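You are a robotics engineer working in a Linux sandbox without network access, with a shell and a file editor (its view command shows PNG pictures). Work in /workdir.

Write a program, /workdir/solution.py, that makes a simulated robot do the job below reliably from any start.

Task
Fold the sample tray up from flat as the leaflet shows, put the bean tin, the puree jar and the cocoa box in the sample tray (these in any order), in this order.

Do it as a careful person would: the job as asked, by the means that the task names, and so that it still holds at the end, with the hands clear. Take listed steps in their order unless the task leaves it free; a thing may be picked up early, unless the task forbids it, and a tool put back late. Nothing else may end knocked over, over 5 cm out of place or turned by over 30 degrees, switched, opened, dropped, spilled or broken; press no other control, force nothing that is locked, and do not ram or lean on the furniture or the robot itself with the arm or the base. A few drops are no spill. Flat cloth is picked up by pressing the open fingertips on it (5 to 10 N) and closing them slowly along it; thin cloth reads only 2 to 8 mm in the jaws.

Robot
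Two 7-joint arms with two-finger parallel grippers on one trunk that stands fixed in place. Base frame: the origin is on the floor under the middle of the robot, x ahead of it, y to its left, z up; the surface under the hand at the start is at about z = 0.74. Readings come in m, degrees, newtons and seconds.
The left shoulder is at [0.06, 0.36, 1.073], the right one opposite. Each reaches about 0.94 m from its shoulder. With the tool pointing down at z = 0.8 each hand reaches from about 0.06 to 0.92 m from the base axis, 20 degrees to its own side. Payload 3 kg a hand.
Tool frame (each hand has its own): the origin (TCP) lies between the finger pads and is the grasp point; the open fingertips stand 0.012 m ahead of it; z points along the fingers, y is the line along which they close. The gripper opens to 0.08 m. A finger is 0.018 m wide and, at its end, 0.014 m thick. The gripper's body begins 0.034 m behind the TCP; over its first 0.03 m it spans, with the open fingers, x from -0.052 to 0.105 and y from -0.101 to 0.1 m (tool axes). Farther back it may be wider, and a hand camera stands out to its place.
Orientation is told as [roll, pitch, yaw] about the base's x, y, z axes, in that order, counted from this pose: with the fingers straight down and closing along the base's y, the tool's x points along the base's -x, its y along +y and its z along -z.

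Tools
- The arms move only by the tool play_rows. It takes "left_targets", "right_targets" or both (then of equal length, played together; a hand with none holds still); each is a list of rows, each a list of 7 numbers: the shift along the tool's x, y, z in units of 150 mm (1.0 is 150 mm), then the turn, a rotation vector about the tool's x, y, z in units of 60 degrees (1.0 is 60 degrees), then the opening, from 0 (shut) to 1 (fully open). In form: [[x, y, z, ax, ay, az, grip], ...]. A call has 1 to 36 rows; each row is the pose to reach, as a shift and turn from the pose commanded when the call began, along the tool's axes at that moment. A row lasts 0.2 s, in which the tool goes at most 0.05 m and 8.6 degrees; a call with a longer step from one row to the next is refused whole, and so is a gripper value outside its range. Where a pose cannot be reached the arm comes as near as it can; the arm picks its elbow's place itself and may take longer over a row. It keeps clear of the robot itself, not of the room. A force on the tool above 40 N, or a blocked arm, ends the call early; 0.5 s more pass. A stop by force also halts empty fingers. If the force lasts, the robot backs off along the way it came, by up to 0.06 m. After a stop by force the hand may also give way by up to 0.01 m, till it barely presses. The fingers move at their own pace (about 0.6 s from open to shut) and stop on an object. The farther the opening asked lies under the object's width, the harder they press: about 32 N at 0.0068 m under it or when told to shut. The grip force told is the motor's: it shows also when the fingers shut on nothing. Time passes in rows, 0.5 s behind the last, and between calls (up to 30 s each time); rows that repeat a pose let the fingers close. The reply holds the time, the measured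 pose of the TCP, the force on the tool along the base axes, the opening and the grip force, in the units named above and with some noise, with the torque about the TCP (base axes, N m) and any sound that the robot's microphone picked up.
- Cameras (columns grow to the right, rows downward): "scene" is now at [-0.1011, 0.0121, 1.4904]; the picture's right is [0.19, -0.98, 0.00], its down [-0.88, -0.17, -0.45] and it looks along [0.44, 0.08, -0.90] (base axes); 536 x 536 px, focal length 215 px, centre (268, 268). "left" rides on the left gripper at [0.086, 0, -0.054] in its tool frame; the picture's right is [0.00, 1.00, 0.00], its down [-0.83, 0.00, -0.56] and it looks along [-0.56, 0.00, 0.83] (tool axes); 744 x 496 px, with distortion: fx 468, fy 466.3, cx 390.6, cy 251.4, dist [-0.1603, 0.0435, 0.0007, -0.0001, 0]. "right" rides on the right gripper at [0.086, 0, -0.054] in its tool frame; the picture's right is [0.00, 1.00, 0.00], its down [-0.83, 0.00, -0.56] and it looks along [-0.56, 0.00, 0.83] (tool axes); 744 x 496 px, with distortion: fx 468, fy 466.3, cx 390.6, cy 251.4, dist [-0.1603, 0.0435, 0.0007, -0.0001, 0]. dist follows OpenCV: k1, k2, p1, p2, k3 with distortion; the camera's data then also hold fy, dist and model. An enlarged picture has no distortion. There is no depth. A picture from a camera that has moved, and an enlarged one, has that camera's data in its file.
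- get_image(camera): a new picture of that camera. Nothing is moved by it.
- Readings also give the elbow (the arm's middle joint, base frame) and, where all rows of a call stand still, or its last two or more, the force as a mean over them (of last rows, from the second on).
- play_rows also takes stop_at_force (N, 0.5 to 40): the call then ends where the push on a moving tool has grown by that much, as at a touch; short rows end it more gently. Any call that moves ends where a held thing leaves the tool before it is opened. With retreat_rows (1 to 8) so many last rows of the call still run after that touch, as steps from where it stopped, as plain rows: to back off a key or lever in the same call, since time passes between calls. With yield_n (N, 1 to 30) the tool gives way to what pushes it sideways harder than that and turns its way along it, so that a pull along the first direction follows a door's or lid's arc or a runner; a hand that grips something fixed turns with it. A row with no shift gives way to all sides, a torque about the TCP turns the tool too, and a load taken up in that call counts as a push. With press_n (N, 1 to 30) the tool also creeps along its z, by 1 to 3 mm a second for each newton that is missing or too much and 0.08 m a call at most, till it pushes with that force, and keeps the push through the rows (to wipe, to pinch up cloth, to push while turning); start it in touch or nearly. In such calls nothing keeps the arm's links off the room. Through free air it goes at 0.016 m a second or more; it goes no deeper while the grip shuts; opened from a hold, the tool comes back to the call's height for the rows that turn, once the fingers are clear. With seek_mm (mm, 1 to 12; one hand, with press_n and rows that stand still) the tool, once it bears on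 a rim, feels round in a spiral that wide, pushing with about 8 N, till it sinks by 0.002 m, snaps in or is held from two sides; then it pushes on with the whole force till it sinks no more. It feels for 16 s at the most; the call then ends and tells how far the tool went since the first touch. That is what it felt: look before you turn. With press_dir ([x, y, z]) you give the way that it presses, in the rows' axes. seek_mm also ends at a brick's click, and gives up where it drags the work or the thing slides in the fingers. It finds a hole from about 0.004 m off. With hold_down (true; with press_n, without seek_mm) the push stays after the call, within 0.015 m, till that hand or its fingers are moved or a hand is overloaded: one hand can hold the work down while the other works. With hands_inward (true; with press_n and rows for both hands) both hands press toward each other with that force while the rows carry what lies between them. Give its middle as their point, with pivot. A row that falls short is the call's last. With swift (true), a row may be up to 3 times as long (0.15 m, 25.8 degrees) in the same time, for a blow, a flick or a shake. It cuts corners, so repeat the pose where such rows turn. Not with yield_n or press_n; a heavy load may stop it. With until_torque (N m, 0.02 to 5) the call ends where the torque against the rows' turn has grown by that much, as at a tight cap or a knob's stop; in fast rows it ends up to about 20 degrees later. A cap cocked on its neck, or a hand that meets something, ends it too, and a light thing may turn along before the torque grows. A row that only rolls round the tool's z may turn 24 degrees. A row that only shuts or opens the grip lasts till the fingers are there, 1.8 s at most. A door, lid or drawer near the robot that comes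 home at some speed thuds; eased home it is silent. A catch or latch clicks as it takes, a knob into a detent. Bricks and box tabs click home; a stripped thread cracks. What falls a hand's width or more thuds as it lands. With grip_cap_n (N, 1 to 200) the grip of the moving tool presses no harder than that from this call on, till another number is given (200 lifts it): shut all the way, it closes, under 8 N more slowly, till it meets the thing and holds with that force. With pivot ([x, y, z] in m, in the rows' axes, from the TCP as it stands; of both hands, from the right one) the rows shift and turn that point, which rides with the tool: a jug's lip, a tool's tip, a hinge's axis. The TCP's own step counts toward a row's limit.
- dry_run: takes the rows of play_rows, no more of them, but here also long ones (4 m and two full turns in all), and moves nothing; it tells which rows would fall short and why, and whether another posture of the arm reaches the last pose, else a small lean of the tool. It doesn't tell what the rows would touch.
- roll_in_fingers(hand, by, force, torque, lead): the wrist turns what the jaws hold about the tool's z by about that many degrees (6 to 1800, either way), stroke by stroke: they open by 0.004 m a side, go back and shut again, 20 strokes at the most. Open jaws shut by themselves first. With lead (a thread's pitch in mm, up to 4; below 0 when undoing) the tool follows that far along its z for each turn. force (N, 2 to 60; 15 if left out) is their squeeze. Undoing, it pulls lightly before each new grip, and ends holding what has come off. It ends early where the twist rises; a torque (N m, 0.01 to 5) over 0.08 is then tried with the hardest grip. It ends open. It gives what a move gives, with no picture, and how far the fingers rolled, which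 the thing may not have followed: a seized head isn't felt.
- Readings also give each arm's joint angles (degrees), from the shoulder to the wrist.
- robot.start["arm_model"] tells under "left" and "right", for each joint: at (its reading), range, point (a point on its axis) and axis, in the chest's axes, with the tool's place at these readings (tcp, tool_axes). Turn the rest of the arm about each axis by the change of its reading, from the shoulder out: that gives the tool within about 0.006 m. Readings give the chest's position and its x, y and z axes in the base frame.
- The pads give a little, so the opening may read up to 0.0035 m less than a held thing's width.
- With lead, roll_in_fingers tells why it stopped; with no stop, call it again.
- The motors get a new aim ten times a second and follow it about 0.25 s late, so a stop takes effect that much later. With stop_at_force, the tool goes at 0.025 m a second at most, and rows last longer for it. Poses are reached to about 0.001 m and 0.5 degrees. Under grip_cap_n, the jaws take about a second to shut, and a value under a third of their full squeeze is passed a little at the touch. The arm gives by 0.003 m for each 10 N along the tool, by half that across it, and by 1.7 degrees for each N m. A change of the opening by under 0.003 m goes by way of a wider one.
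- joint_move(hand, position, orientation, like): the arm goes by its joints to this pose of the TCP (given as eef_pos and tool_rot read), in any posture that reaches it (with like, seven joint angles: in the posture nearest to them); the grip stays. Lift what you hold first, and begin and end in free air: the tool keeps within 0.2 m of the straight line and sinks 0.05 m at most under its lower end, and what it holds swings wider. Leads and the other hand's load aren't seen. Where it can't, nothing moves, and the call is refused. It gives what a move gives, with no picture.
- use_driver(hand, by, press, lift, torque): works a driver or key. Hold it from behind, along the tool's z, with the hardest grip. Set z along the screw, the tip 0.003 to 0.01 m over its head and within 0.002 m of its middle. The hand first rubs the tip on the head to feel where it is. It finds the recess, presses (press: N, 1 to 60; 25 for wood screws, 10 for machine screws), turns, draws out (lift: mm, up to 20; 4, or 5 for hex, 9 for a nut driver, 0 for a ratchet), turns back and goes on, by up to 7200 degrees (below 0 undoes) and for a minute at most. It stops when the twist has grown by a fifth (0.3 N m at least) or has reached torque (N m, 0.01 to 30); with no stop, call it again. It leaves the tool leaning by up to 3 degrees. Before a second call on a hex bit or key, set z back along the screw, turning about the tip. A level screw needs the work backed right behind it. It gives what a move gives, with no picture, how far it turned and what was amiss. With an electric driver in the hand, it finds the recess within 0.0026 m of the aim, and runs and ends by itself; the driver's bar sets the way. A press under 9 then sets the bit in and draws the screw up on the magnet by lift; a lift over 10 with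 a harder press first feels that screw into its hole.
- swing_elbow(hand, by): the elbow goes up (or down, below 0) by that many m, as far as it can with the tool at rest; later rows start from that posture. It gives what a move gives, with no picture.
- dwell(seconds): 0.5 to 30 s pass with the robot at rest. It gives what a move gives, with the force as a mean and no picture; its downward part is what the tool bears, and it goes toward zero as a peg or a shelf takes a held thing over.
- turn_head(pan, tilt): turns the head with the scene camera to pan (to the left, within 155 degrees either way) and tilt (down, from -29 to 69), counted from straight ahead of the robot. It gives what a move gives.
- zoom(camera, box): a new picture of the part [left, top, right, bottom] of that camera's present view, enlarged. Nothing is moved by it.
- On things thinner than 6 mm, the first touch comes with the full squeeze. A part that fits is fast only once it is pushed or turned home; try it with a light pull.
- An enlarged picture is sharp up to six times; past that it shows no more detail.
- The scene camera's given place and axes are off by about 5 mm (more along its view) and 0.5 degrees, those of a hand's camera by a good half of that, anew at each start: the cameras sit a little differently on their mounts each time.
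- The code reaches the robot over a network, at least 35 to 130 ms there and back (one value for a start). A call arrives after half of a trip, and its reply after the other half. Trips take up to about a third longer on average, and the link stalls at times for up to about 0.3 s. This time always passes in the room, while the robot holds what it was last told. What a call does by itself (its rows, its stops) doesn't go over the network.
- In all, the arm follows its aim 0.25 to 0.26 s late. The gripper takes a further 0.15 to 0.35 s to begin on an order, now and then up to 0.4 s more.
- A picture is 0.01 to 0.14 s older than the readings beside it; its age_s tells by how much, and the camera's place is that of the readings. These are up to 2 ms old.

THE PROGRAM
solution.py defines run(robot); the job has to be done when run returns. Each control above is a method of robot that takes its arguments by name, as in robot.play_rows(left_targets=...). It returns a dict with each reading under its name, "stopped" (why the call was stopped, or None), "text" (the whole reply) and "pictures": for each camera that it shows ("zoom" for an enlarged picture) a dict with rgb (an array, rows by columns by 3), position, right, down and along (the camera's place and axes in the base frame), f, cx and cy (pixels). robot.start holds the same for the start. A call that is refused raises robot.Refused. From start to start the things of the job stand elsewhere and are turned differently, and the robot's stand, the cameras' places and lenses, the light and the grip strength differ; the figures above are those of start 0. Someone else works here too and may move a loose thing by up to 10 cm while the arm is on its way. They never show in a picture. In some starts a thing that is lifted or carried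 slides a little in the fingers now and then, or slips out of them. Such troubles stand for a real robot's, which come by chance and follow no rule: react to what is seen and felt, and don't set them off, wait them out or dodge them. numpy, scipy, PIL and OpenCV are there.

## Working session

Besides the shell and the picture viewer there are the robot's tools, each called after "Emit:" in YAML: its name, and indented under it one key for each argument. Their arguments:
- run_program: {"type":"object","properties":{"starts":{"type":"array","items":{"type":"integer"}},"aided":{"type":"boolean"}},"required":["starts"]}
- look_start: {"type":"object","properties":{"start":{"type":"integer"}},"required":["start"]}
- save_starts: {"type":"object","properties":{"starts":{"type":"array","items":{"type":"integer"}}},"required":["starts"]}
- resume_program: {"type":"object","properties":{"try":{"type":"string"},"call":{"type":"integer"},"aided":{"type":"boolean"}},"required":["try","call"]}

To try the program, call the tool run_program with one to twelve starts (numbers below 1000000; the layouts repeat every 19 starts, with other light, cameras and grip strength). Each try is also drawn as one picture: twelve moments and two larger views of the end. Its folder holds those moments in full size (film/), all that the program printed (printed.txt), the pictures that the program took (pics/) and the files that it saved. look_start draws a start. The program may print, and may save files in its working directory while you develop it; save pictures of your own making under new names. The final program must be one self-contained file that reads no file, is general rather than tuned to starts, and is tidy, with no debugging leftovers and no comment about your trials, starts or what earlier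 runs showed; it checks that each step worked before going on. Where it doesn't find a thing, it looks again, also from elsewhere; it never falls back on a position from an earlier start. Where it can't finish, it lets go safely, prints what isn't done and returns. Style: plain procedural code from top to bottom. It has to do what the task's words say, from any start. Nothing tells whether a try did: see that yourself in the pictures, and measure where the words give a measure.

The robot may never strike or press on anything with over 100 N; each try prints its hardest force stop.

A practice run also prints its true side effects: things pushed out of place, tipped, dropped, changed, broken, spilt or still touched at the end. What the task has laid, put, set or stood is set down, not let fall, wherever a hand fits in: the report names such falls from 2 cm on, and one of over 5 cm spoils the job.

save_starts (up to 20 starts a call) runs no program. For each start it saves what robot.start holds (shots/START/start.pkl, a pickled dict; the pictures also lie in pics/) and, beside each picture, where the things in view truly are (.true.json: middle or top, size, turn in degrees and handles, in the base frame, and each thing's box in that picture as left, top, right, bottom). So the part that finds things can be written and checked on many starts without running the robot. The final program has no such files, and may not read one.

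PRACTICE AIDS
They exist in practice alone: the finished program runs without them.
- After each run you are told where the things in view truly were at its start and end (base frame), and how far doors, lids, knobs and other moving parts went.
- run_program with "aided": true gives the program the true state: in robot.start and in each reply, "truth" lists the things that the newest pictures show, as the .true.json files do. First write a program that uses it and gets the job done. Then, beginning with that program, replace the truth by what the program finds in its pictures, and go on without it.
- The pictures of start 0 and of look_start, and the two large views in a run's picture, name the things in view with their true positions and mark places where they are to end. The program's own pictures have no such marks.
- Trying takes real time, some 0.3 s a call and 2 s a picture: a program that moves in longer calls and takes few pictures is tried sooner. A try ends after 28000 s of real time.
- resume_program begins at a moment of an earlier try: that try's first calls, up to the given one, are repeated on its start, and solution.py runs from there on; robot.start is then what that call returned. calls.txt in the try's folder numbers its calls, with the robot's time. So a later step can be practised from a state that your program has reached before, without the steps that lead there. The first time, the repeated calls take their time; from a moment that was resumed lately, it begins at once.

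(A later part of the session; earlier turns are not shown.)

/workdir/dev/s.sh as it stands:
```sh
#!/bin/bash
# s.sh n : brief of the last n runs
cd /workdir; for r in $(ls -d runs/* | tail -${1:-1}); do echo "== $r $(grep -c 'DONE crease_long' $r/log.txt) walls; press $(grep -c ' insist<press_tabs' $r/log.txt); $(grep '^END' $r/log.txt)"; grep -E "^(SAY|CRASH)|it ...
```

Emit:
run_program:
  starts: [22,25,27,28,31,34]
  aided: true

```text
start 22: the program ran to its end; ended at 1410 s after 731 calls; force stops 8, the hardest at 52 N; side effects: none; picture: runs/047_start22/film.png
truly, at the start (base frame, m): sample tray middle [0.467, -0.231, 0.741], turned -80.0 degrees; bean tin middle [0.348, 0.465, 0.765], turned 31.0 degrees; sample tray inside top [0.471, -0.23, 0.742], turned -80.0 degrees; puree jar middle [0.303, -0.216, 0.764], turned -17.0 degrees; cocoa box middle [0.517, 0.074, 0.763], turned -54.0 degrees; leaflet middle [0.798, 0.002, 0.873], turned -93.0 degrees; sample tray right outer wall middle [0.491, -0.363, 0.741], turned to 0.0 degrees (shut 90.0, open 0.0); sample tray right wall top middle [0.496, -0.393, 0.741], turned to 0.0 degrees (shut 90.0, open 0.0); sample tray right front ear middle [0.399, -0.378, 0.741], turned to 0.0 degrees (shut 90.0, open 0.0); sample tray right inner wall middle [0.502, -0.423, 0.741], turned to 0.0 degrees (shut 90.0, open 0.0); sample tray right back ear middle [0.582, -0.345, 0.741], turned to 0.0 degrees (shut 90.0, open 0.0); sample tray front wall middle [0.374, -0.248, 0.741], turned to 0.0 degrees (shut 90.0, open 0.0); sample tray back wall middle [0.56, -0.214, 0.741], turned to 0.0 degrees (shut 90.0, open 0.0); sample tray left back ear middle [0.534, -0.083, 0.741], turned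 to 0.0 degrees (shut 90.0, open 0.0); sample tray left inner wall middle [0.431, -0.038, 0.741], turned to 0.0 degrees (shut 90.0, open 0.0); sample tray left wall top middle [0.437, -0.068, 0.741], turned to 0.0 degrees (shut 90.0, open 0.0)
truly, at the end (base frame, m): sample tray middle [0.435, 0.311, 0.741], turned -90.0 degrees; bean tin middle [0.328, 0.6, 0.765], turned 30.0 degrees; sample tray inside top [0.439, 0.311, 0.742], turned -90.0 degrees; puree jar middle [0.366, -0.408, 0.764], turned -12.0 degrees; cocoa box middle [0.528, 0.568, 0.763], turned -53.0 degrees; sample tray left front ear middle [0.393, 0.415, 0.773], turned to 87.7 degrees (shut 90.0, open 0.0); sample tray left back ear middle [0.478, 0.415, 0.773], turned to 86.6 degrees (shut 90.0, open 0.0); sample tray left inner wall middle [0.436, 0.506, 0.741], turned to 0.0 degrees (shut 90.0, open 0.0); sample tray left wall top middle [0.436, 0.476, 0.741], turned to 0.4 degrees (shut 90.0, open 0.0); sample tray left outer wall middle [0.436, 0.445, 0.741], turned to 0.0 degrees (shut 90.0, open 0.0); sample tray front wall middle [0.363, 0.311, 0.769], turned to 78.2 degrees (shut 90.0, open 0.0); sample tray back wall middle [0.507, 0.31, 0.769], turned to 78.2 degrees (shut 90.0, open 0.0); sample tray right inner wall middle [0.434, 0.189, 0.817], turned to 34.2 degrees (shut 90.0, open 0.0); sample tray right front ear middle [0.391, 0.208, 0.773], turned to 91.7 degrees (shut 90.0, open 0.0); sample tray right back ear middle [0.477, 0.207, 0.773], turned to 90.0 degrees (shut 90.0, open 0.0)
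truly, parts that move: sample tray right outer wall turns from 90 (shut) to 0 (open) degrees: 0 at the start, 0 to 99.1 on the way, 95 at the end; sample tray right wall top turns from 90 (shut) to 0 (open) degrees: 0 at the start, -1.2 to 58.4 on the way, 33 at the end; sample tray right front ear turns from 90 (shut) to 0 (open) degrees: 0 at the start, -12.3 to 151.9 on the way, 91.7 at the end; sample tray right inner wall turns from 90 (shut) to 0 (open) degrees: 0 at the start, -0.1 to 79.6 on the way, 34.2 at the end; sample tray right back ear turns from 90 (shut) to 0 (open) degrees: 0 at the start, -14.8 to 150.5 on the way, 90 at the end; sample tray front wall turns from 90 (shut) to 0 (open) degrees: 0 at the start, 0 to 143.9 on the way, 78.2 at the end; sample tray back wall turns from 90 (shut) to 0 (open) degrees: 0 at the start, 0 to 145.1 on the way, 78.2 at the end; sample tray left back ear turns from 90 (shut) to 0 (open) degrees: 0 at the start, -14.8 to 146.5 on the way, 86.6 at the end

start 25: the program ran to its end; ended at 1237 s after 603 calls; force stops 9, the hardest at 45 N; side effects: none; picture: runs/047_start25/film.png
truly, at the start (base frame, m): sample tray middle [0.439, 0.051, 0.741], turned -125.0 degrees; bean tin middle [0.406, 0.418, 0.765], turned 130.0 degrees; sample tray inside top [0.443, 0.049, 0.742], turned -125.0 degrees; puree jar middle [0.317, -0.173, 0.764], turned 150.0 degrees; cocoa box middle [0.573, -0.136, 0.763], turned 43.0 degrees; sample tray left inner wall middle [0.552, 0.211, 0.741], turned to 0.0 degrees (shut 90.0, open 0.0); sample tray left wall top middle [0.535, 0.186, 0.741], turned to 0.0 degrees (shut 90.0, open 0.0); sample tray left front ear middle [0.44, 0.214, 0.741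], turned to 0.0 degrees (shut 90.0, open 0.0); sample tray left outer wall middle [0.517, 0.161, 0.741], turned to 0.0 degrees (shut 90.0, open 0.0); sample tray left back ear middle [0.592, 0.106, 0.741], turned to 0.0 degrees (shut 90.0, open 0.0); sample tray right back ear middle [0.439, -0.111, 0.741], turned to 0.0 degrees (shut 90.0, open 0.0); leaflet middle [0.802, -0.025, 0.873], turned -94.0 degrees; sample tray front wall middle [0.362, 0.106, 0.741], turned to 0.0 degrees (shut 90.0, open 0.0); sample tray back wall middle [0.517, -0.003, 0.741], turned to 0.0 degrees (shut 90.0, open 0.0); sample tray right outer wall middle [0.362, -0.058, 0.741], turned to 0.0 degrees (shut 90.0, open 0.0); sample tray right wall top middle [0.344, -0.084, 0.741], turned to 0.0 degrees (shut 90.0, open 0.0)
truly, at the end (base frame, m): sample tray middle [0.448, 0.101, 0.741], turned -88.0 degrees; bean tin middle [0.347, 0.469, 0.765], turned 131.0 degrees; sample tray inside top [0.452, 0.101, 0.742], turned -88.0 degrees; puree jar middle [0.364, -0.41, 0.764], turned 150.0 degrees; cocoa box middle [0.608, -0.28, 0.763], turned 43.0 degrees; sample tray left inner wall middle [0.442, 0.296, 0.741], turned to -0.1 degrees (shut 90.0, open 0.0); sample tray left wall top middle [0.443, 0.266, 0.741], turned to 0.3 degrees (shut 90.0, open 0.0); sample tray left front ear middle [0.407, 0.204, 0.77], turned to 87.5 degrees (shut 90.0, open 0.0); sample tray left outer wall middle [0.444, 0.235, 0.741], turned to -0.0 degrees (shut 90.0, open 0.0); sample tray left back ear middle [0.483, 0.207, 0.769], turned to 87.1 degrees (shut 90.0, open 0.0)
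truly, parts that move: sample tray left inner wall turns from 90 (shut) to 0 (open) degrees: 0 at the start, -0.1 to 0 on the way, -0.1 at the end; sample tray left wall top turns from 90 (shut) to 0 (open) degrees: 0 at the start, 0 to 0.7 on the way, 0.3 at the end; sample tray left front ear turns from 90 (shut) to 0 (open) degrees: 0 at the start, -24.8 to 148.8 on the way, 87.5 at the end; sample tray left outer wall turns from 90 (shut) to 0 (open) degrees: 0 at the start, -0.1 to 0.1 on the way, -0 at the end; sample tray left back ear turns from 90 (shut) to 0 (open) degrees: 0 at the start, -22.9 to 148.1 on the way, 87.1 at the end; sample tray right back ear turns from 90 (shut) to 0 (open) degrees: 0 at the start, -22.9 to 151.1 on the way, 94.9 at the end; sample tray front wall turns from 90 (shut) to 0 (open) degrees: 0 at the start, 0 to 148 on the way, 86.5 at the end; sample tray back wall turns from 90 (shut) to 0 (open) degrees: 0 at the start, 0 to 147.3 on the way, 87.7 at the end

start 27: the program ran to its end; ended at 969 s after 499 calls; force stops 0; side effects: none; picture: runs/047_start27/film.png
truly, at the start (base frame, m): sample tray middle [0.431, -0.073, 0.741], turned 55.0 degrees; bean tin middle [0.496, 0.321, 0.765], turned 160.0 degrees; sample tray inside top [0.428, -0.071, 0.742], turned 55.0 degrees; puree jar middle [0.588, -0.433, 0.764], turned -2.0 degrees; cocoa box middle [0.441, -0.465, 0.763], turned -84.0 degrees; sample tray left front ear middle [0.432, -0.236, 0.741], turned to 0.0 degrees (shut 90.0, open 0.0); sample tray right front ear middle [0.583, -0.017, 0.741], turned to 0.0 degrees (shut 90.0, open 0.0); sample tray left inner wall middle [0.32, -0.235, 0.741], turned to 0.0 degrees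 (shut 90.0, open 0.0); sample tray left wall top middle [0.337, -0.21, 0.741], turned to 0.0 degrees (shut 90.0, open 0.0); sample tray right inner wall middle [0.542, 0.088, 0.741], turned to 0.0 degrees (shut 90.0, open 0.0); sample tray right wall top middle [0.525, 0.063, 0.741], turned to 0.0 degrees (shut 90.0, open 0.0); leaflet middle [0.782, -0.159, 0.873], turned -99.0 degrees; sample tray left outer wall middle [0.355, -0.184, 0.741], turned to 0.0 degrees (shut 90.0, open 0.0); sample tray right outer wall middle [0.507, 0.037, 0.741], turned to 0.0 degrees (shut 90.0, open 0.0); sample tray front wall middle [0.509, -0.127, 0.741], turned to 0.0 degrees (shut 90.0, open 0.0); sample tray right back ear middle [0.43, 0.089, 0.741], turned to 0.0 degrees (shut 90.0, open 0.0)
truly, at the end (base frame, m): sample tray middle [0.436, 0.005, 0.741], turned 91.0 degrees; bean tin middle [0.432, 0.056, 0.767], turned 73.0 degrees; sample tray inside top [0.432, 0.005, 0.742], turned 91.0 degrees; puree jar middle [0.449, -0.049, 0.766], turned 28.0 degrees; cocoa box middle [0.435, 0.009, 0.765], turned 0.0 degrees
truly, parts that move: sample tray left front ear turns from 90 (shut) to 0 (open) degrees: 0 at the start, -21.5 to 145.6 on the way, 89.5 at the end; sample tray right front ear turns from 90 (shut) to 0 (open) degrees: 0 at the start, -21.5 to 144.6 on the way, 89.5 at the end; sample tray left inner wall turns from 90 (shut) to 0 (open) degrees: 0 at the start, 0 to 129.3 on the way, 92.9 at the end; sample tray left wall top turns from 90 (shut) to 0 (open) degrees: 0 at the start, 0 to 87.8 on the way, 86.4 at the end; sample tray right inner wall turns from 90 (shut) to 0 (open) degrees: 0 at the start, 0 to 135.7 on the way, 92.3 at the end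; sample tray right wall top turns from 90 (shut) to 0 (open) degrees: 0 at the start, -0.2 to 88.2 on the way, 87 at the end; sample tray left outer wall turns from 90 (shut) to 0 (open) degrees: 0 at the start, 0 to 90.5 on the way, 89.5 at the end; sample tray right outer wall turns from 90 (shut) to 0 (open) degrees: 0 at the start, -0.1 to 90.6 on the way, 89.5 at the end

start 28: the program ran to its end; ended at 1072 s after 545 calls; force stops 3, the hardest at 40 N; side effects: none; picture: runs/047_start28/film.png
truly, at the start (base frame, m): sample tray middle [0.358, -0.079, 0.741], turned 87.0 degrees; bean tin middle [0.414, 0.308, 0.765], turned -17.0 degrees; sample tray inside top [0.354, -0.078, 0.742], turned 87.0 degrees; puree jar middle [0.555, -0.297, 0.764], turned -79.0 degrees; cocoa box middle [0.579, -0.381, 0.763], turned 123.0 degrees; sample tray right front ear middle [0.457, 0.05, 0.741], turned to 0.0 degrees (shut 90.0, open 0.0); sample tray right wall top middle [0.366, 0.087, 0.741], turned to 0.0 degrees (shut 90.0, open 0.0); sample tray right outer wall middle [0.365, 0.056, 0.741], turned to 0.0 degrees (shut 90.0, open 0.0); sample tray right inner wall middle [0.367, 0.117, 0.741], turned to 0.0 degrees (shut 90.0, open 0.0); sample tray front wall middle [0.453, -0.083, 0.741], turned to 0.0 degrees (shut 90.0, open 0.0); sample tray right back ear middle [0.272, 0.058, 0.741], turned to 0.0 degrees (shut 90.0, open 0.0); sample tray left inner wall middle [0.35, -0.274, 0.741], turned to 0.0 degrees (shut 90.0, open 0.0); sample tray left front ear middle [0.445, -0.216, 0.741], turned to 0.0 degrees (shut 90.0, open 0.0); sample tray left wall top middle [0.351, -0.244, 0.741], turned to 0.0 degrees (shut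 90.0, open 0.0); leaflet middle [0.753, -0.086, 0.873], turned -92.0 degrees; sample tray left outer wall middle [0.352, -0.213, 0.741], turned to 0.0 degrees (shut 90.0, open 0.0)
truly, at the end (base frame, m): sample tray middle [0.428, 0.0, 0.741], turned 90.0 degrees; bean tin middle [0.432, 0.06, 0.767], turned -106.0 degrees; sample tray inside top [0.424, 0.0, 0.742], turned 90.0 degrees; puree jar middle [0.436, -0.06, 0.766], turned -18.0 degrees; cocoa box middle [0.434, -0.001, 0.765], turned -180.0 degrees
truly, parts that move: sample tray right front ear turns from 90 (shut) to 0 (open) degrees: 0 at the start, -24.8 to 148.9 on the way, 89.5 at the end; sample tray right wall top turns from 90 (shut) to 0 (open) degrees: 0 at the start, -0.1 to 88.3 on the way, 87 at the end; sample tray right outer wall turns from 90 (shut) to 0 (open) degrees: 0 at the start, -0.1 to 90.5 on the way, 89.5 at the end; sample tray right inner wall turns from 90 (shut) to 0 (open) degrees: 0 at the start, 0 to 134.1 on the way, 92.2 at the end; sample tray front wall turns from 90 (shut) to 0 (open) degrees: 0 at the start, 0 to 148 on the way, 84.7 at the end; sample tray right back ear turns from 90 (shut) to 0 (open) degrees: 0 at the start, -25.9 to 143.5 on the way, 89.6 at the end; sample tray left inner wall turns from 90 (shut) to 0 (open) degrees: 0 at the start, 0 to 129.5 on the way, 91.8 at the end; sample tray left front ear turns from 90 (shut) to 0 (open) degrees: 0 at the start, -24.8 to 148.4 on the way, 89.5 at the end

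start 31: the program ran to its end; ended at 1059 s after 546 calls; force stops 1, the hardest at 40 N; side effects: none; picture: runs/047_start31/film.png
truly, at the start (base frame, m): sample tray middle [0.377, 0.101, 0.741], turned -115.0 degrees; bean tin middle [0.361, 0.552, 0.765], turned -158.0 degrees; sample tray inside top [0.381, 0.099, 0.742], turned -115.0 degrees; puree jar middle [0.581, -0.111, 0.764], turned 69.0 degrees; cocoa box middle [0.552, -0.237, 0.763], turned 139.0 degrees; sample tray left inner wall middle [0.46, 0.278, 0.741], turned to 0.0 degrees (shut 90.0, open 0.0); sample tray left wall top middle [0.447, 0.251, 0.741], turned to 0.0 degrees (shut 90.0, open 0.0); sample tray left outer wall middle [0.434, 0.223, 0.741], turned to 0.0 degrees (shut 90.0, open 0.0); sample tray left front ear middle [0.349, 0.261, 0.741], turned to 0.0 degrees (shut 90.0, open 0.0); sample tray left back ear middle [0.518, 0.182, 0.741], turned to 0.0 degrees (shut 90.0, open 0.0); leaflet middle [0.755, 0.02, 0.873], turned -92.0 degrees; sample tray front wall middle [0.291, 0.141, 0.741], turned to 0.0 degrees (shut 90.0, open 0.0); sample tray back wall middle [0.463, 0.061, 0.741], turned to 0.0 degrees (shut 90.0, open 0.0); sample tray right back ear middle [0.405, -0.059, 0.741], turned to 0.0 degrees (shut 90.0, open 0.0); espresso cup middle [0.81, 0.41, 0.768], turned -10.0 degrees
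truly, at the end (base frame, m): sample tray middle [0.427, 0.005, 0.741], turned -92.0 degrees; bean tin middle [0.433, 0.063, 0.767], turned 111.0 degrees; sample tray inside top [0.431, 0.005, 0.742], turned -92.0 degrees; puree jar middle [0.429, -0.054, 0.766], turned 158.0 degrees; cocoa box middle [0.431, 0.007, 0.765], turned 179.0 degrees
truly, parts that move: sample tray left inner wall turns from 90 (shut) to 0 (open) degrees: 0 at the start, 0 to 132.8 on the way, 92.8 at the end; sample tray left wall top turns from 90 (shut) to 0 (open) degrees: 0 at the start, 0 to 87.8 on the way, 86.5 at the end; sample tray left outer wall turns from 90 (shut) to 0 (open) degrees: 0 at the start, -0.1 to 90.5 on the way, 89.5 at the end; sample tray left front ear turns from 90 (shut) to 0 (open) degrees: 0 at the start, -25.3 to 152.6 on the way, 89.5 at the end; sample tray left back ear turns from 90 (shut) to 0 (open) degrees: 0 at the start, -12.2 to 148.8 on the way, 89.5 at the end; sample tray front wall turns from 90 (shut) to 0 (open) degrees: 0 at the start, 0 to 148.2 on the way, 84.7 at the end; sample tray back wall turns from 90 (shut) to 0 (open) degrees: 0 at the start, 0 to 143.8 on the way, 84.7 at the end; sample tray right back ear turns from 90 (shut) to 0 (open) degrees: 0 at the start, -12.2 to 144.3 on the way, 89.5 at the end

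start 34: the program ran to its end; ended at 1087 s after 520 calls; force stops 2, the hardest at 44 N; side effects: none; picture: runs/047_start34/film.png
truly, at the start (base frame, m): sample tray middle [0.69, -0.022, 0.741], turned -87.0 degrees; bean tin middle [0.536, 0.259, 0.765], turned 103.0 degrees; sample tray inside top [0.694, -0.022, 0.742], turned -87.0 degrees; puree jar middle [0.6, -0.26, 0.764], turned -75.0 degrees; cocoa box middle [0.755, -0.298, 0.763], turned -19.0 degrees; sample tray left front ear middle [0.59, 0.105, 0.741], turned to 0.0 degrees (shut 90.0, open 0.0); sample tray left wall top middle [0.682, 0.143, 0.741], turned to 0.0 degrees (shut 90.0, open 0.0); sample tray left inner wall middle [0.68, 0.173, 0.741], turned to 0.0 degrees (shut 90.0, open 0.0); sample tray left outer wall middle [0.683, 0.112, 0.741], turned to 0.0 degrees (shut 90.0, open 0.0); sample tray right front ear middle [0.605, -0.16, 0.741], turned to 0.0 degrees (shut 90.0, open 0.0); sample tray right inner wall middle [0.701, -0.218, 0.741], turned to 0.0 degrees (shut 90.0, open 0.0); sample tray left back ear middle [0.776, 0.115, 0.741], turned to 0.0 degrees (shut 90.0, open 0.0); sample tray right wall top middle [0.699, -0.187, 0.741], turned to 0.0 degrees (shut 90.0, open 0.0); sample tray front wall middle [0.596, -0.027, 0.741], turned to 0.0 degrees (shut 90.0, open 0.0); sample tray right outer wall middle [0.698, -0.157, 0.741], turned to 0.0 degrees (shut 90.0, open 0.0); sample tray back wall middle [0.785, -0.017, 0.741], turned to 0.0 degrees (shut 90.0, open 0.0)
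truly, at the end (base frame, m): sample tray middle [0.611, 0.001, 0.741], turned -92.0 degrees; bean tin middle [0.619, 0.062, 0.767], turned 6.0 degrees; sample tray inside top [0.615, 0.0, 0.742], turned -92.0 degrees; puree jar middle [0.611, -0.056, 0.766], turned 13.0 degrees; cocoa box middle [0.618, -0.001, 0.765], turned -3.0 degrees
truly, parts that move: sample tray left front ear turns from 90 (shut) to 0 (open) degrees: 0 at the start, -20.5 to 149.4 on the way, 89.6 at the end; sample tray left wall top turns from 90 (shut) to 0 (open) degrees: 0 at the start, 0 to 88 on the way, 86.7 at the end; sample tray left inner wall turns from 90 (shut) to 0 (open) degrees: 0 at the start, 0 to 135.4 on the way, 92.5 at the end; sample tray left outer wall turns from 90 (shut) to 0 (open) degrees: 0 at the start, -0.1 to 90.5 on the way, 89.5 at the end; sample tray right front ear turns from 90 (shut) to 0 (open) degrees: 0 at the start, -20.5 to 145.9 on the way, 89.6 at the end; sample tray right inner wall turns from 90 (shut) to 0 (open) degrees: 0 at the start, 0 to 134.7 on the way, 92.4 at the end; sample tray left back ear turns from 90 (shut) to 0 (open) degrees: 0 at the start, -14.2 to 145.3 on the way, 89.5 at the end; sample tray right wall top turns from 90 (shut) to 0 (open) degrees: 0 at the start, 0 to 88.4 on the way, 86.9 at the end
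```

```bash
cd /workdir; dev/s.sh 6
```

```text
== runs/047_start22 3 walls; press 2; END 731 cpu 57.7 wall 17:49:26 from 17:28:28
SAY 403 lock the right end wall: the end wall is not between the fingers.
#444 roll_end<close_end r [3.2 -104.5 57.0] F [-0.3 -1.4 3.4] g79.7 stopped in row 4 (right hand): STOP 52 N  t934 j15,30
#482 roll_end<close_end r [-0.3 -130.8 61.0] F [0.3 -0.0 3.2] g78.0 stopped in row 35 (right hand): STOP 44 N  t1004 j25,26
#520 roll_end<close_end r [2.2 -98.4 61.4] F [0.1 -2.4 5.1] g24.9 stopped in row 4 (right hand): STOP 45 N  t1074 j19,20
#538 roll_end<close_end r [1.6 -129.3 61.4] F [-0.7 1.6 6.2] g70.1 stopped in row 3 (right hand): STOP 41 N  t1109 j24,18
#602 roll_end<close_end r [2.7 -130.1 61.3] F [-2.0 0.6 4.3] g78.7 stopped in row 35 (right hand): STOP 42 N  t1206 j11,17
#631 roll_end<close_end r [2.6 -101.4 62.2] F [-0.7 1.5 4.1] g20.7 stopped in row 4 (right hand): STOP 44 N  t1252 j16,15
#681 roll_end<close_end r [4.1 -98.0 61.8] F [-0.4 -0.6 7.7] g20.7 stopped in row 5 (right hand): STOP 44 N  t1329 j-2,14
#727 roll_end<close_end r [3.7 -97.0 61.4] F [0.1 -2.7 7.2] g23.5 stopped in row 6 (right hand): STOP 44 N  t1401 j1,14
SAY 727 Could not lock the right end wall.
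SAY 731 Not done: folding the tray packing the cocoa box packing the bean tin packing the puree jar.
 [432 276 0.0] bw=78 fw=78 lbe=87 lfe=88 rbe=90 rfe=92 riw=42 row=56 rwt=31
== runs/047_start25 3 walls; press 77; END 603 cpu 46.1 wall 17:47:10 from 17:28:28
#98 touch_down<lift_panel r [-147.1 -65.9 0.5] F [-0.4 0.4 0.7] g0.1 stopped in row 15 (right hand): STOP 40 N  t169 j5,8
#434 roll_end<close_end r [3.9 -99.5 58.1] F [1.4 -0.1 3.9] g34.0 stopped in row 5 (right hand): STOP 44 N  t888 j18,15
#451 roll_end<close_end r [0.2 -105.6 58.5] F [0.4 -1.0 3.2] g32.2 stopped in row 13 (right hand): STOP 40 N  t926 j16,12
#469 roll_end<close_end r [1.3 -99.5 57.5] F [-2.4 -5.5 14.2] g24.2 stopped in row 5 (right hand): STOP 42 N  t968 j7,9
#504 roll_end<close_end r [0.4 -97.5 56.5] F [0.3 0.3 0.5] g42.6 stopped in row 5 (right hand): STOP 45 N  t1034 j17,7
#524 roll_end<close_end r [2.2 -98.6 58.0] F [-1.0 -0.8 2.2] g27.3 stopped in row 5 (right hand): STOP 43 N  t1078 j28,4
#543 roll_end<close_end r [-0.1 -103.1 58.5] F [-0.2 1.0 2.5] g24.1 stopped in row 13 (right hand): STOP 40 N  t1118 j32,6
#562 roll_end<close_end r [1.9 -99.8 56.6] F [0.1 -0.1 0.0] g41.9 stopped in row 4 (right hand): STOP 43 N  t1160 j30,4
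#599 roll_end<close_end r [4.0 -101.2 58.7] F [1.5 -0.1 1.1] g31.5 stopped in row 5 (right hand): STOP 42 N  t1229 j31,5
SAY 599 Could not lock the right end wall.
SAY 603 Not done: folding the tray packing the cocoa box packing the bean tin packing the puree jar.
 [448 99 1.0] bw=88 fw=86 lbe=87 lfe=88 rbe=90 rfe=87 riw=75 row=52 rwt=37
== runs/047_start27 2 walls; press 44; END 499 cpu 31.4 wall 17:43:59 from 17:28:33
SAY 18 Standing the bean tin aside: the fingers met something beside the bean tin.
SAY 499 The tray is folded and all three things stand in it.
INSIDE box [433 6 -90] e-2,-3,0 tin [432 54 0] e0,-2 jar [449 -53 0] e-0,-4
 [436 5 1.0] bw=88 fw=86 lbe=90 lfe=90 liw=93 low=90 lwt=86 rbe=90 rfe=90 riw=92 row=90 rwt=87
== runs/047_start28 4 walls; press 25; END 545 cpu 35.7 wall 17:45:01 from 17:28:58
#41 slide<bring_blank l [25.3 157.8 2.3] F [1.1 -0.7 0.8] g79.6 r [32.1 -65.4 2.3] F [0.4 0.4 0.7] g79.9 stopped in row 5 (right hand): STOP 40 N  t62 j13,7
#59 slide<bring_blank l [13.2 145.2 2.2] F [0.4 0.7 -0.1] g79.4 r [16.7 -81.6 2.3] F [0.6 0.6 0.6] g79.8 stopped in row 11 (right hand): STOP 40 N  t93 j13,10
#407 touch_down<lift_panel l [0.0 249.6 0.2] F [0.4 0.2 -0.8] g0.0 stopped in row 12 (left hand): STOP 40 N  t814 j3,12
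SAY 545 The tray is folded and all three things stand in it.
INSIDE box [438 -1 -90] e4,-0,0 tin [436 60 0] e4,0 jar [441 -62 0] e5,-2
 [428 0 0.0] bw=88 fw=85 lbe=90 lfe=90 liw=92 low=90 lwt=87 rbe=90 rfe=90 riw=92 row=90 rwt=87
== runs/047_start31 3 walls; press 48; END 546 cpu 33.4 wall 17:45:05 from 17:29:00
#66 slide<bring_blank l [-9.2 41.3 2.4] F [-0.4 -0.3 2.2] g79.8 r [52.7 -173.6 2.2] F [-0.4 0.6 -0.7] g80.0 stopped in row 10 (left hand): STOP 40 N  t108 j0,16
SAY 546 The tray is folded and all three things stand in it.
INSIDE box [434 5 -92] e3,-2,-0 tin [434 62 0] e1,-1 jar [433 -58 0] e4,-4
 [427 5 -2.0] bw=85 fw=85 lbe=90 lfe=90 liw=93 low=90 lwt=86 rbe=90 rfe=90 riw=93 row=90 rwt=86
== runs/047_start34 3 walls; press 30; END 520 cpu 40.1 wall 17:45:07 from 17:28:28
SAY 32 Standing the bean tin aside: the fingers met something beside the bean tin.
#303 roll_end<close_end r [1.4 -91.6 43.8] F [-0.0 0.8 0.0] g67.0 stopped in row 4 (right hand): STOP 44 N  t645 j19,8
#347 roll_end<close_end r [1.6 -94.8 50.9] F [-0.8 0.9 1.1] g23.5 stopped in row 10 (right hand): STOP 42 N  t738 j16,-2
SAY 520 The tray is folded and all three things stand in it.
INSIDE box [622 -2 -93] e4,-1,0 tin [624 62 0] e5,0 jar [615 -59 0] e4,-3
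 [611 1 -2.0] bw=85 fw=91 lbe=90 lfe=90 liw=92 low=90 lwt=87 rbe=90 rfe=90 riw=92 row=90 rwt=87
```

```bash
cd /workdir; ls; ls src dev | head -80; wc -l src/*.py; cat dev/b.sh dev/c.sh dev/s.sh dev/l.sh
```

```text
__pycache__
dev
pics
runs
shots
solution.py
src
src_v1
src_v2
start0
tab.py
dev:
b.sh
c.sh
e1.py
e10.py
e11.py
e12.py
e12b.py
e13.py
e14.py
e2.py
e3.py
e4.py
e5.py
e6.py
e7.py
e8.py
e9.py
ed.py
f2.py
fold.py
l.sh
lib.py
lifts.py
mk.sh
mont.py
r1.py
r2.py
r3.py
r4.py
rect.py
s.sh
show.sh
vt.py
wrap.py
x1.py

src:
a_head.py
b_vision.py
c_motion.py
d_job.py
  137 src/a_head.py
  261 src/b_vision.py
  176 src/c_motion.py
  609 src/d_job.py
 1183 total
#!/bin/bash
# b.sh [final | extra.py [state.pkl]]
cd /workdir; cat src/a_head.py src/b_vision.py src/c_motion.py src/d_job.py > solution.py
if [ "$1" != final ]; then cat dev/wrap.py >> solution.py
 if [ -n "$2" ]; then python3 -c "
import sys,base64,zlib;print('import base64,zlib;STATE=_pk.loads(zlib.decompress(base64.b64decode(%r)))'%base64.b64encode(zlib.compress(open(sys.argv[1],'rb').read())))" $2 >> solution.py; fi
 if [ -n "$1" ]; then cat $1 >> solution.py; fi; fi
python3 -m py_compile solution.py
#!/bin/bash
# c.sh run lo hi : calls of a run
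awk -v a=$2 -v b=$3 '/^#/{n=substr($1,2)+0; if(n>=a&&n<=b)print}' /workdir/runs/$1*/log.txt | sed -E 's/ \((left|right) hand\)//; s/; the commanded pose is now the measured one//; s/F changed by as much as was asked/touch/; s/<(close_end|raise_long_wall|fold_ears|bring_blank)//; s/insist<//' | grep -vE "${X:-zzz}" | cut -c1-${C:-150}
#!/bin/bash
# s.sh n : brief of the last n runs
cd /workdir; for r in $(ls -d runs/* | tail -${1:-1}); do echo "== $r $(grep -c 'DONE crease_long' $r/log.txt) walls; press $(grep -c ' insist<press_tabs' $r/log.txt); $(grep '^END' $r/log.txt)"; grep -E "^(SAY|CRASH)|its limit|blocked|out of reach|Error|^  File|thud|TILT" $r/log.txt | grep -vE "^RAISE|^SAY.*(its limit|left the tool)" | sed -E 's/ \(the readings.*//; s/F passed its limit at/STOP/; s/Trying to //' | cut -c1-${C:-170} | head -${H:-14}; grep '^INSIDE' $r/log.txt | tail -1;  grep '^INSPECT' $r/log.txt | tail -1 | sed 's/.*TRUE//'; done
#!/bin/bash
# l.sh nruns : summary of the last runs
cd /workdir; for r in $(ls -d runs/* | tail -${1:-1}); do echo "== $r"; grep -E "${G:-^[A-Z]|its limit|heard|blocked|out of reach|left the|Error|line [0-9]}" $r/log.txt | cut -c1-${C:-200}; done
```

```bash
cd /workdir; cat src/a_head.py src/c_motion.py
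```

```text
"""Fold the sample tray up from its flat blank, then put the tin, the jar and the box in it.

Lengths are in mm and angles in degrees; heights count from the table top.
A frame is (x, y, yaw) on the table. The tray's frame has x across the tray, away from
the robot, and y along it. A hand's pose is (x, y, z, yaw, tilt, grip), where x, y, z is
the point midway between the fingertips.
"""
from itertools import product
from types import SimpleNamespace

import cv2
import numpy as np
from scipy.spatial.transform import Rotation

TABLE_TOP = np.array([0.0, 0.0, 740.0])
FINGERS_DOWN = np.diag([-1.0, 1.0, -1.0])
TCP_TO_TIPS = np.array([0.0, 0.0, 12.0])
TIPS_TO_CAMERA = np.array([86.0, 0.0, -66.0])
FINGER = 14.0
SIDES = {"left": 1, "right": -1}
NEAR, FAR = -1, 1
ENDS = (-1, 1)
EARS = [(side, end) for end in ENDS for side in (FAR, NEAR)]
# The angle of every crease: the long walls, the ears, and each end's outer and inner wall.
FLAT = dict.fromkeys([NEAR, FAR, *EARS, *((wall, end) for wall in ("outer", "inner") for end in ENDS)], 0)

# The blank: creases and free edges, measured from its middle.
WALL_CREASE, WALL_HEIGHT = 66.0, 57.0
EAR_CREASE, END_CREASE, KNEE, FLAP_EDGE = 103.5, 106.0, 163.0, 223.0

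# For each thing: its size and its place along the tray.
THINGS = {
    "cocoa box": SimpleNamespace(length=52, width=36, height=46, place=0),
    "bean tin": SimpleNamespace(length=51, width=51, height=50, place=57),
    "puree jar": SimpleNamespace(length=46, width=46, height=49, place=-56),
}


class Trouble(Exception):
    """A step did not go as planned."""


# ---------------------------------------------------------------- geometry

def cos(angle):
    return np.cos(np.radians(angle))


def sin(angle):
    return np.sin(np.radians(angle))


def wrap(angle, period):
    return (angle + period / 2) % period - period / 2


def to_world(frame, points):
    """Points (x, y, ...) of a frame, in the robot's coordinates."""
    out = np.array(points, float)
    x, y = out[..., 0].copy(), out[..., 1].copy()
    out[..., 0] = frame[0] + cos(frame[2]) * x - sin(frame[2]) * y
    out[..., 1] = frame[1] + sin(frame[2]) * x + cos(frame[2]) * y
    return out


def to_frame(frame, points):
    out = np.array(points, float)
    out[..., :2] -= frame[:2]
    return to_world((0, 0, -frame[2]), out)


def rectangle(x0, x1, y0, y1, z):
    return np.array([(x0, y0, z), (x1, y0, z), (x1, y1, z), (x0, y1, z)], float)


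def grid(xs, ys, z):
    x, y = np.meshgrid(xs, ys, indexing="ij")
    return np.stack([x, y, np.full(x.shape, z)], -1).astype(float)


def distance_to_area(points, frame, x0, x1, y0, y1):
    """How far points lie from a rectangle given in a frame; below zero inside it."""
    local = to_frame(frame, points)
    dx = np.maximum(x0 - local[..., 0], local[..., 0] - x1)
    dy = np.maximum(y0 - local[..., 1], local[..., 1] - y1)
    return np.hypot(np.maximum(dx, 0), np.maximum(dy, 0)) + np.minimum(np.maximum(dx, dy), 0)


def wall_points(side, wall, up, y, inward=0.0):
    """Points of a long wall standing at an angle: up the wall, along it, and off its inner face."""
    up, y, inward = np.broadcast_arrays(up, y, inward)
    return np.stack([side * (WALL_CREASE + up * cos(wall) - inward * sin(wall)), y,
                     1.5 + up * sin(wall) + inward * cos(wall)], -1)


def ear_points(side, end, wall, ear, up, out):
    out = np.array(out, float)
    return wall_points(side, wall, up, end * (EAR_CREASE + out * cos(ear)), out * sin(ear))


def end_panels(end, folds):
    """An end's outer and inner wall; the last two corners of each are its outer edge."""
    outer, inner = folds["outer", end], folds["outer", end] + folds["inner", end]
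    foot = np.array([0, end * END_CREASE, 1.5])
    knee = foot + (KNEE - END_CREASE) * np.array([0, end * cos(outer), sin(outer)])
    edge = knee + (FLAP_EDGE - KNEE) * np.array([0, end * cos(inner), sin(inner)])
    across = np.array([[1, 0, 0], [-1, 0, 0]])
    return [np.vstack([foot + WALL_CREASE * across, knee - WALL_CREASE * across]),
            np.vstack([knee + 63 * across, edge - 60.5 * across])]


def tray_panels(folds):
    """The card's panels in the tray's frame, for the given state of its folds."""
    panels = [rectangle(-WALL_CREASE, WALL_CREASE, -END_CREASE, END_CREASE, 1.5)]
    for side in (NEAR, FAR):
        panels.append(wall_points(side, folds[side], [0, 0, WALL_HEIGHT, WALL_HEIGHT],
                                  EAR_CREASE * np.array([-1, 1, 1, -1])))
    for side, end in EARS:
        panels.append(ear_points(side, end, folds[side], folds[side, end],
                                 [1.5, 55, 52, 38, 1.5], [0, 0, 36.5, 61.5, 61.5]))
    return panels + [panel for end in ENDS for panel in end_panels(end, folds)]


def tray_lines(folds):
    """Points on the thin pale lines seen from above: the slots and the cut edges of standing panels."""
    open_ends = [end for end in ENDS if folds["outer", end] < 80]
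    lines = [grid(side * np.arange(22, 49, 2), [end * 100.3], 1.5)[:, 0] for side in (NEAR, FAR) for end in open_ends]
    out = np.arange(2, 61, 2)
    for end in ENDS:
        if 30 < folds["outer", end] + folds["inner", end] < 170:
            lines.append(np.linspace(*end_panels(end, folds)[1][2:], 60))
    for side in (NEAR, FAR):
        if folds[side] > 45:
            lines.append(wall_points(side, folds[side], WALL_HEIGHT, np.arange(-100, 101, 2)))
            lines += [ear_points(side, end, folds[side], folds[side, end],
                                 np.interp(out, [0, 36.5, 61.5], [55, 52, 38]), out) for end in open_ends]
    return np.vstack(lines)
# ---------------------------------------------------------------- moving the hands

TRAVEL_HEIGHT = 120
SHOULDERS = {hand: np.array([60.0, side * 360.0]) for hand, side in SIDES.items()}
PARKED = {hand: np.array([400, side * 520, 320, 0, 0, 1.0]) for hand, side in SIDES.items()}
PARKED_JOINTS = {hand: [side * 25, -30, 0, 145, 0, 65, side * 25] for hand, side in SIDES.items()}
# With the fingers straight down, a hand works between these distances from its shoulder.
NEAREST, FARTHEST = 275, 780


def orientation(yaw, tilt):
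    return Rotation.from_euler("yz", [tilt, yaw], degrees=True).as_matrix() @ FINGERS_DOWN


def pose_in(frame, x, y, z, yaw, grip, tilt=0):
    return np.array([*to_world(frame, (x, y, z)), frame[2] + yaw, tilt, grip])


def measured(bot, hand):
    """Where a hand's fingertips are, and its axes."""
    axes = Rotation.from_euler("xyz", bot.reading[hand + "_tool_rot"], degrees=True).as_matrix() @ FINGERS_DOWN
    return np.array(bot.reading[hand + "_eef_pos"]) * 1000 - TABLE_TOP + axes @ TCP_TO_TIPS, axes


def force(bot, hand):
    """The force on a hand, along the tray's axes."""
    return to_world((0, 0, -bot.tray[2]), bot.reading[hand + "_force"])


def finger_gap(bot, hand):
    return bot.reading[hand + "_finger_gap"] * 1000


def take_measured_pose(bot, hand):
    """After a stop the robot counts its rows from where the hand is."""
    tips, axes = measured(bot, hand)
    yaw = np.degrees(np.arctan2(-axes[1, 0], -axes[0, 0]))
    aim = bot.aim[hand]
    bot.aim[hand] = np.array([*tips, aim[3] + wrap(yaw - aim[3], 360), np.degrees(np.arcsin(axes[2, 0])), aim[5]])
    bot.origin[hand] = (tips - axes @ TCP_TO_TIPS, axes)


def shifted(bot, hand, dx=0.0, dy=0.0, dz=0.0, grip=None):
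    """A hand's present aim, shifted along the tray's axes."""
    pose = bot.aim[hand].copy()
    pose[:3] += to_world((0, 0, bot.tray[2]), (dx, dy, dz))
    pose[5] = pose[5] if grip is None else grip
    return pose


def note(bot, reply):
    bot.reading = reply
    bot.clicks += sum(line.count("click") for line in reply["text"].splitlines() if line.startswith("heard"))


def play(bot, paths, step=40.0, rest=1, **options):
    """Move hands together along lists of poses, by `step` a row at most.

    A straight descent may be given stop_at_force; the result tells whether a touch ended it.
    """
    rows = {hand: [bot.aim[hand]] for hand in paths}
    for poses in zip(*paths.values()):
        changes = {hand: pose - rows[hand][-1] for hand, pose in zip(paths, poses)}
        count = int(np.ceil(max(max(np.linalg.norm(c[:3]) / step, np.hypot(c[3], c[4]) / 7.5, 1.0)
                                for c in changes.values()) - 1e-6))
        for hand, pose in zip(paths, poses):
            rows[hand] += [pose - changes[hand] * (1, 1, 1, 1, 1, 0) * k / count for k in reversed(range(count))]
    rows = {hand: poses[1:] + poses[-1:] * rest for hand, poses in rows.items()}
    for first in range(0, len(next(iter(rows.values()))), 36):
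        targets, origins = {}, {}
        for hand in paths:
            start, start_axes = bot.origin[hand]
            targets[hand + "_targets"] = []
            for pose in rows[hand][first:first + 36]:
                axes = orientation(pose[3], pose[4])
                origins[hand] = (pose[:3] - axes @ TCP_TO_TIPS, axes)
                shift = start_axes.T @ (origins[hand][0] - start) / 150
                turn = np.degrees(Rotation.from_matrix(start_axes.T @ axes).as_rotvec()) / 60
                targets[hand + "_targets"].append([*shift.tolist(), *turn.tolist(), float(pose[5])])
        note(bot, bot.robot.play_rows(**targets, **options))
        for hand in paths:
            bot.aim[hand], bot.origin[hand] = rows[hand][first:first + 36][-1], origins[hand]
        stopped, short = bot.reading["stopped"], "out of reach" in bot.reading["text"]
        if stopped and "as much as was asked" in stopped:
            for hand in paths:
                bot.aim[hand][2] = measured(bot, hand)[0][2]
                bot.origin[hand] = (bot.aim[hand][:3] - origins[hand][1] @ TCP_TO_TIPS, origins[hand][1])
            return True
        if stopped or short:
            for hand in paths:
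                take_measured_pose(bot, hand)
            raise Trouble(stopped or "a pose is out of reach")
    return False


def insist(bot, paths, *pace, **options):
    """Play a short move, and once more if it is stopped on the way."""
    try:
        play(bot, paths, *pace, **options)
    except Trouble:
        play(bot, paths, *pace, **options)


def detour(hand, start, goal):
    """A pose on the way from start to goal that keeps the hand far enough from its shoulder."""
    way = np.linspace(start, goal, 13)[2:-2]
    distances = np.linalg.norm(way[:, :2] - SHOULDERS[hand], axis=1)
    pose, distance = way[distances.argmin()], distances.min()
    if distance < NEAREST + 10:
        pose[:2] = SHOULDERS[hand] + (pose[:2] - SHOULDERS[hand]) * (NEAREST + 35) / distance
    pose[5] = goal[5]
    return pose


def travel(bot, goals):
    """Bring hands to poses by way of a height that clears the tray and the things, and keep the elbows up."""
    paths = {}
    for hand, goal in goals.items():
        up, over = bot.aim[hand].copy(), goal.copy()
        up[2], over[2] = max(up[2], TRAVEL_HEIGHT), max(over[2], TRAVEL_HEIGHT)
        paths[hand] = [up, detour(hand, up, over), over]
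    play(bot, paths, rest=0)
    for hand in goals:
        if abs(bot.reading[hand + "_joint angles"][2]) > 25:
            note(bot, bot.robot.swing_elbow(hand=hand, by=0.2))
            take_measured_pose(bot, hand)
    play(bot, {hand: [goal] for hand, goal in goals.items()}, rest=3)
    for hand in goals:
        if np.linalg.norm(measured(bot, hand)[0] - bot.aim[hand][:3]) > 3:
            take_measured_pose(bot, hand)
            play(bot, {hand: [goals[hand]]})


def park(bot):
    """Both hands high and to the sides, and the elbows over the shoulders, out of the head camera's way."""
    goals = {hand: pose for hand, pose in PARKED.items() if np.linalg.norm(pose - bot.aim[hand]) > 10}
    if goals:
        travel(bot, goals)
    for hand in SIDES:
        if abs(bot.reading[hand + "_joint angles"][2]) > 25:
            place = (PARKED[hand][:3] - FINGERS_DOWN @ TCP_TO_TIPS + TABLE_TOP) / 1000
            try:
                note(bot, bot.robot.joint_move(hand=hand, position=place.tolist(), orientation=[0, 0, 0],
                                               like=PARKED_JOINTS[hand]))
                take_measured_pose(bot, hand)
            except bot.robot.Refused:
                print(f"The {hand} elbow stays where it is.")


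def touch_down(bot, hand, step=0.6):
    """Lower a hand from a few mm above the table until its fingertips touch."""
    for _ in range(3):
        try:
            if play(bot, {hand: [shifted(bot, hand, dz=-bot.aim[hand][2] - 8)]}, step, 0, stop_at_force=3):
                if measured(bot, hand)[0][2] < 4:
                    return
            else:
                break
        except Trouble:
            play(bot, {hand: [shifted(bot, hand, dz=3)]}, rest=4)
    raise Trouble("the fingertips did not find the table")


def bear_down(bot, hand, newtons):
    """Press a hand down on what it touches, until this hand moves again."""
    rows = [[0.0] * 6 + [float(bot.aim[hand][5])]] * 8
    note(bot, bot.robot.play_rows(**{hand + "_targets": rows}, press_n=newtons, hold_down=True))
    take_measured_pose(bot, hand)
    if bot.reading["stopped"] or force(bot, hand)[2] < 0.4 * newtons:
        raise Trouble("the card is not held down")


def look(bot, camera):
    return prepare(bot.robot.get_image(camera=camera)["pictures"][camera])
```

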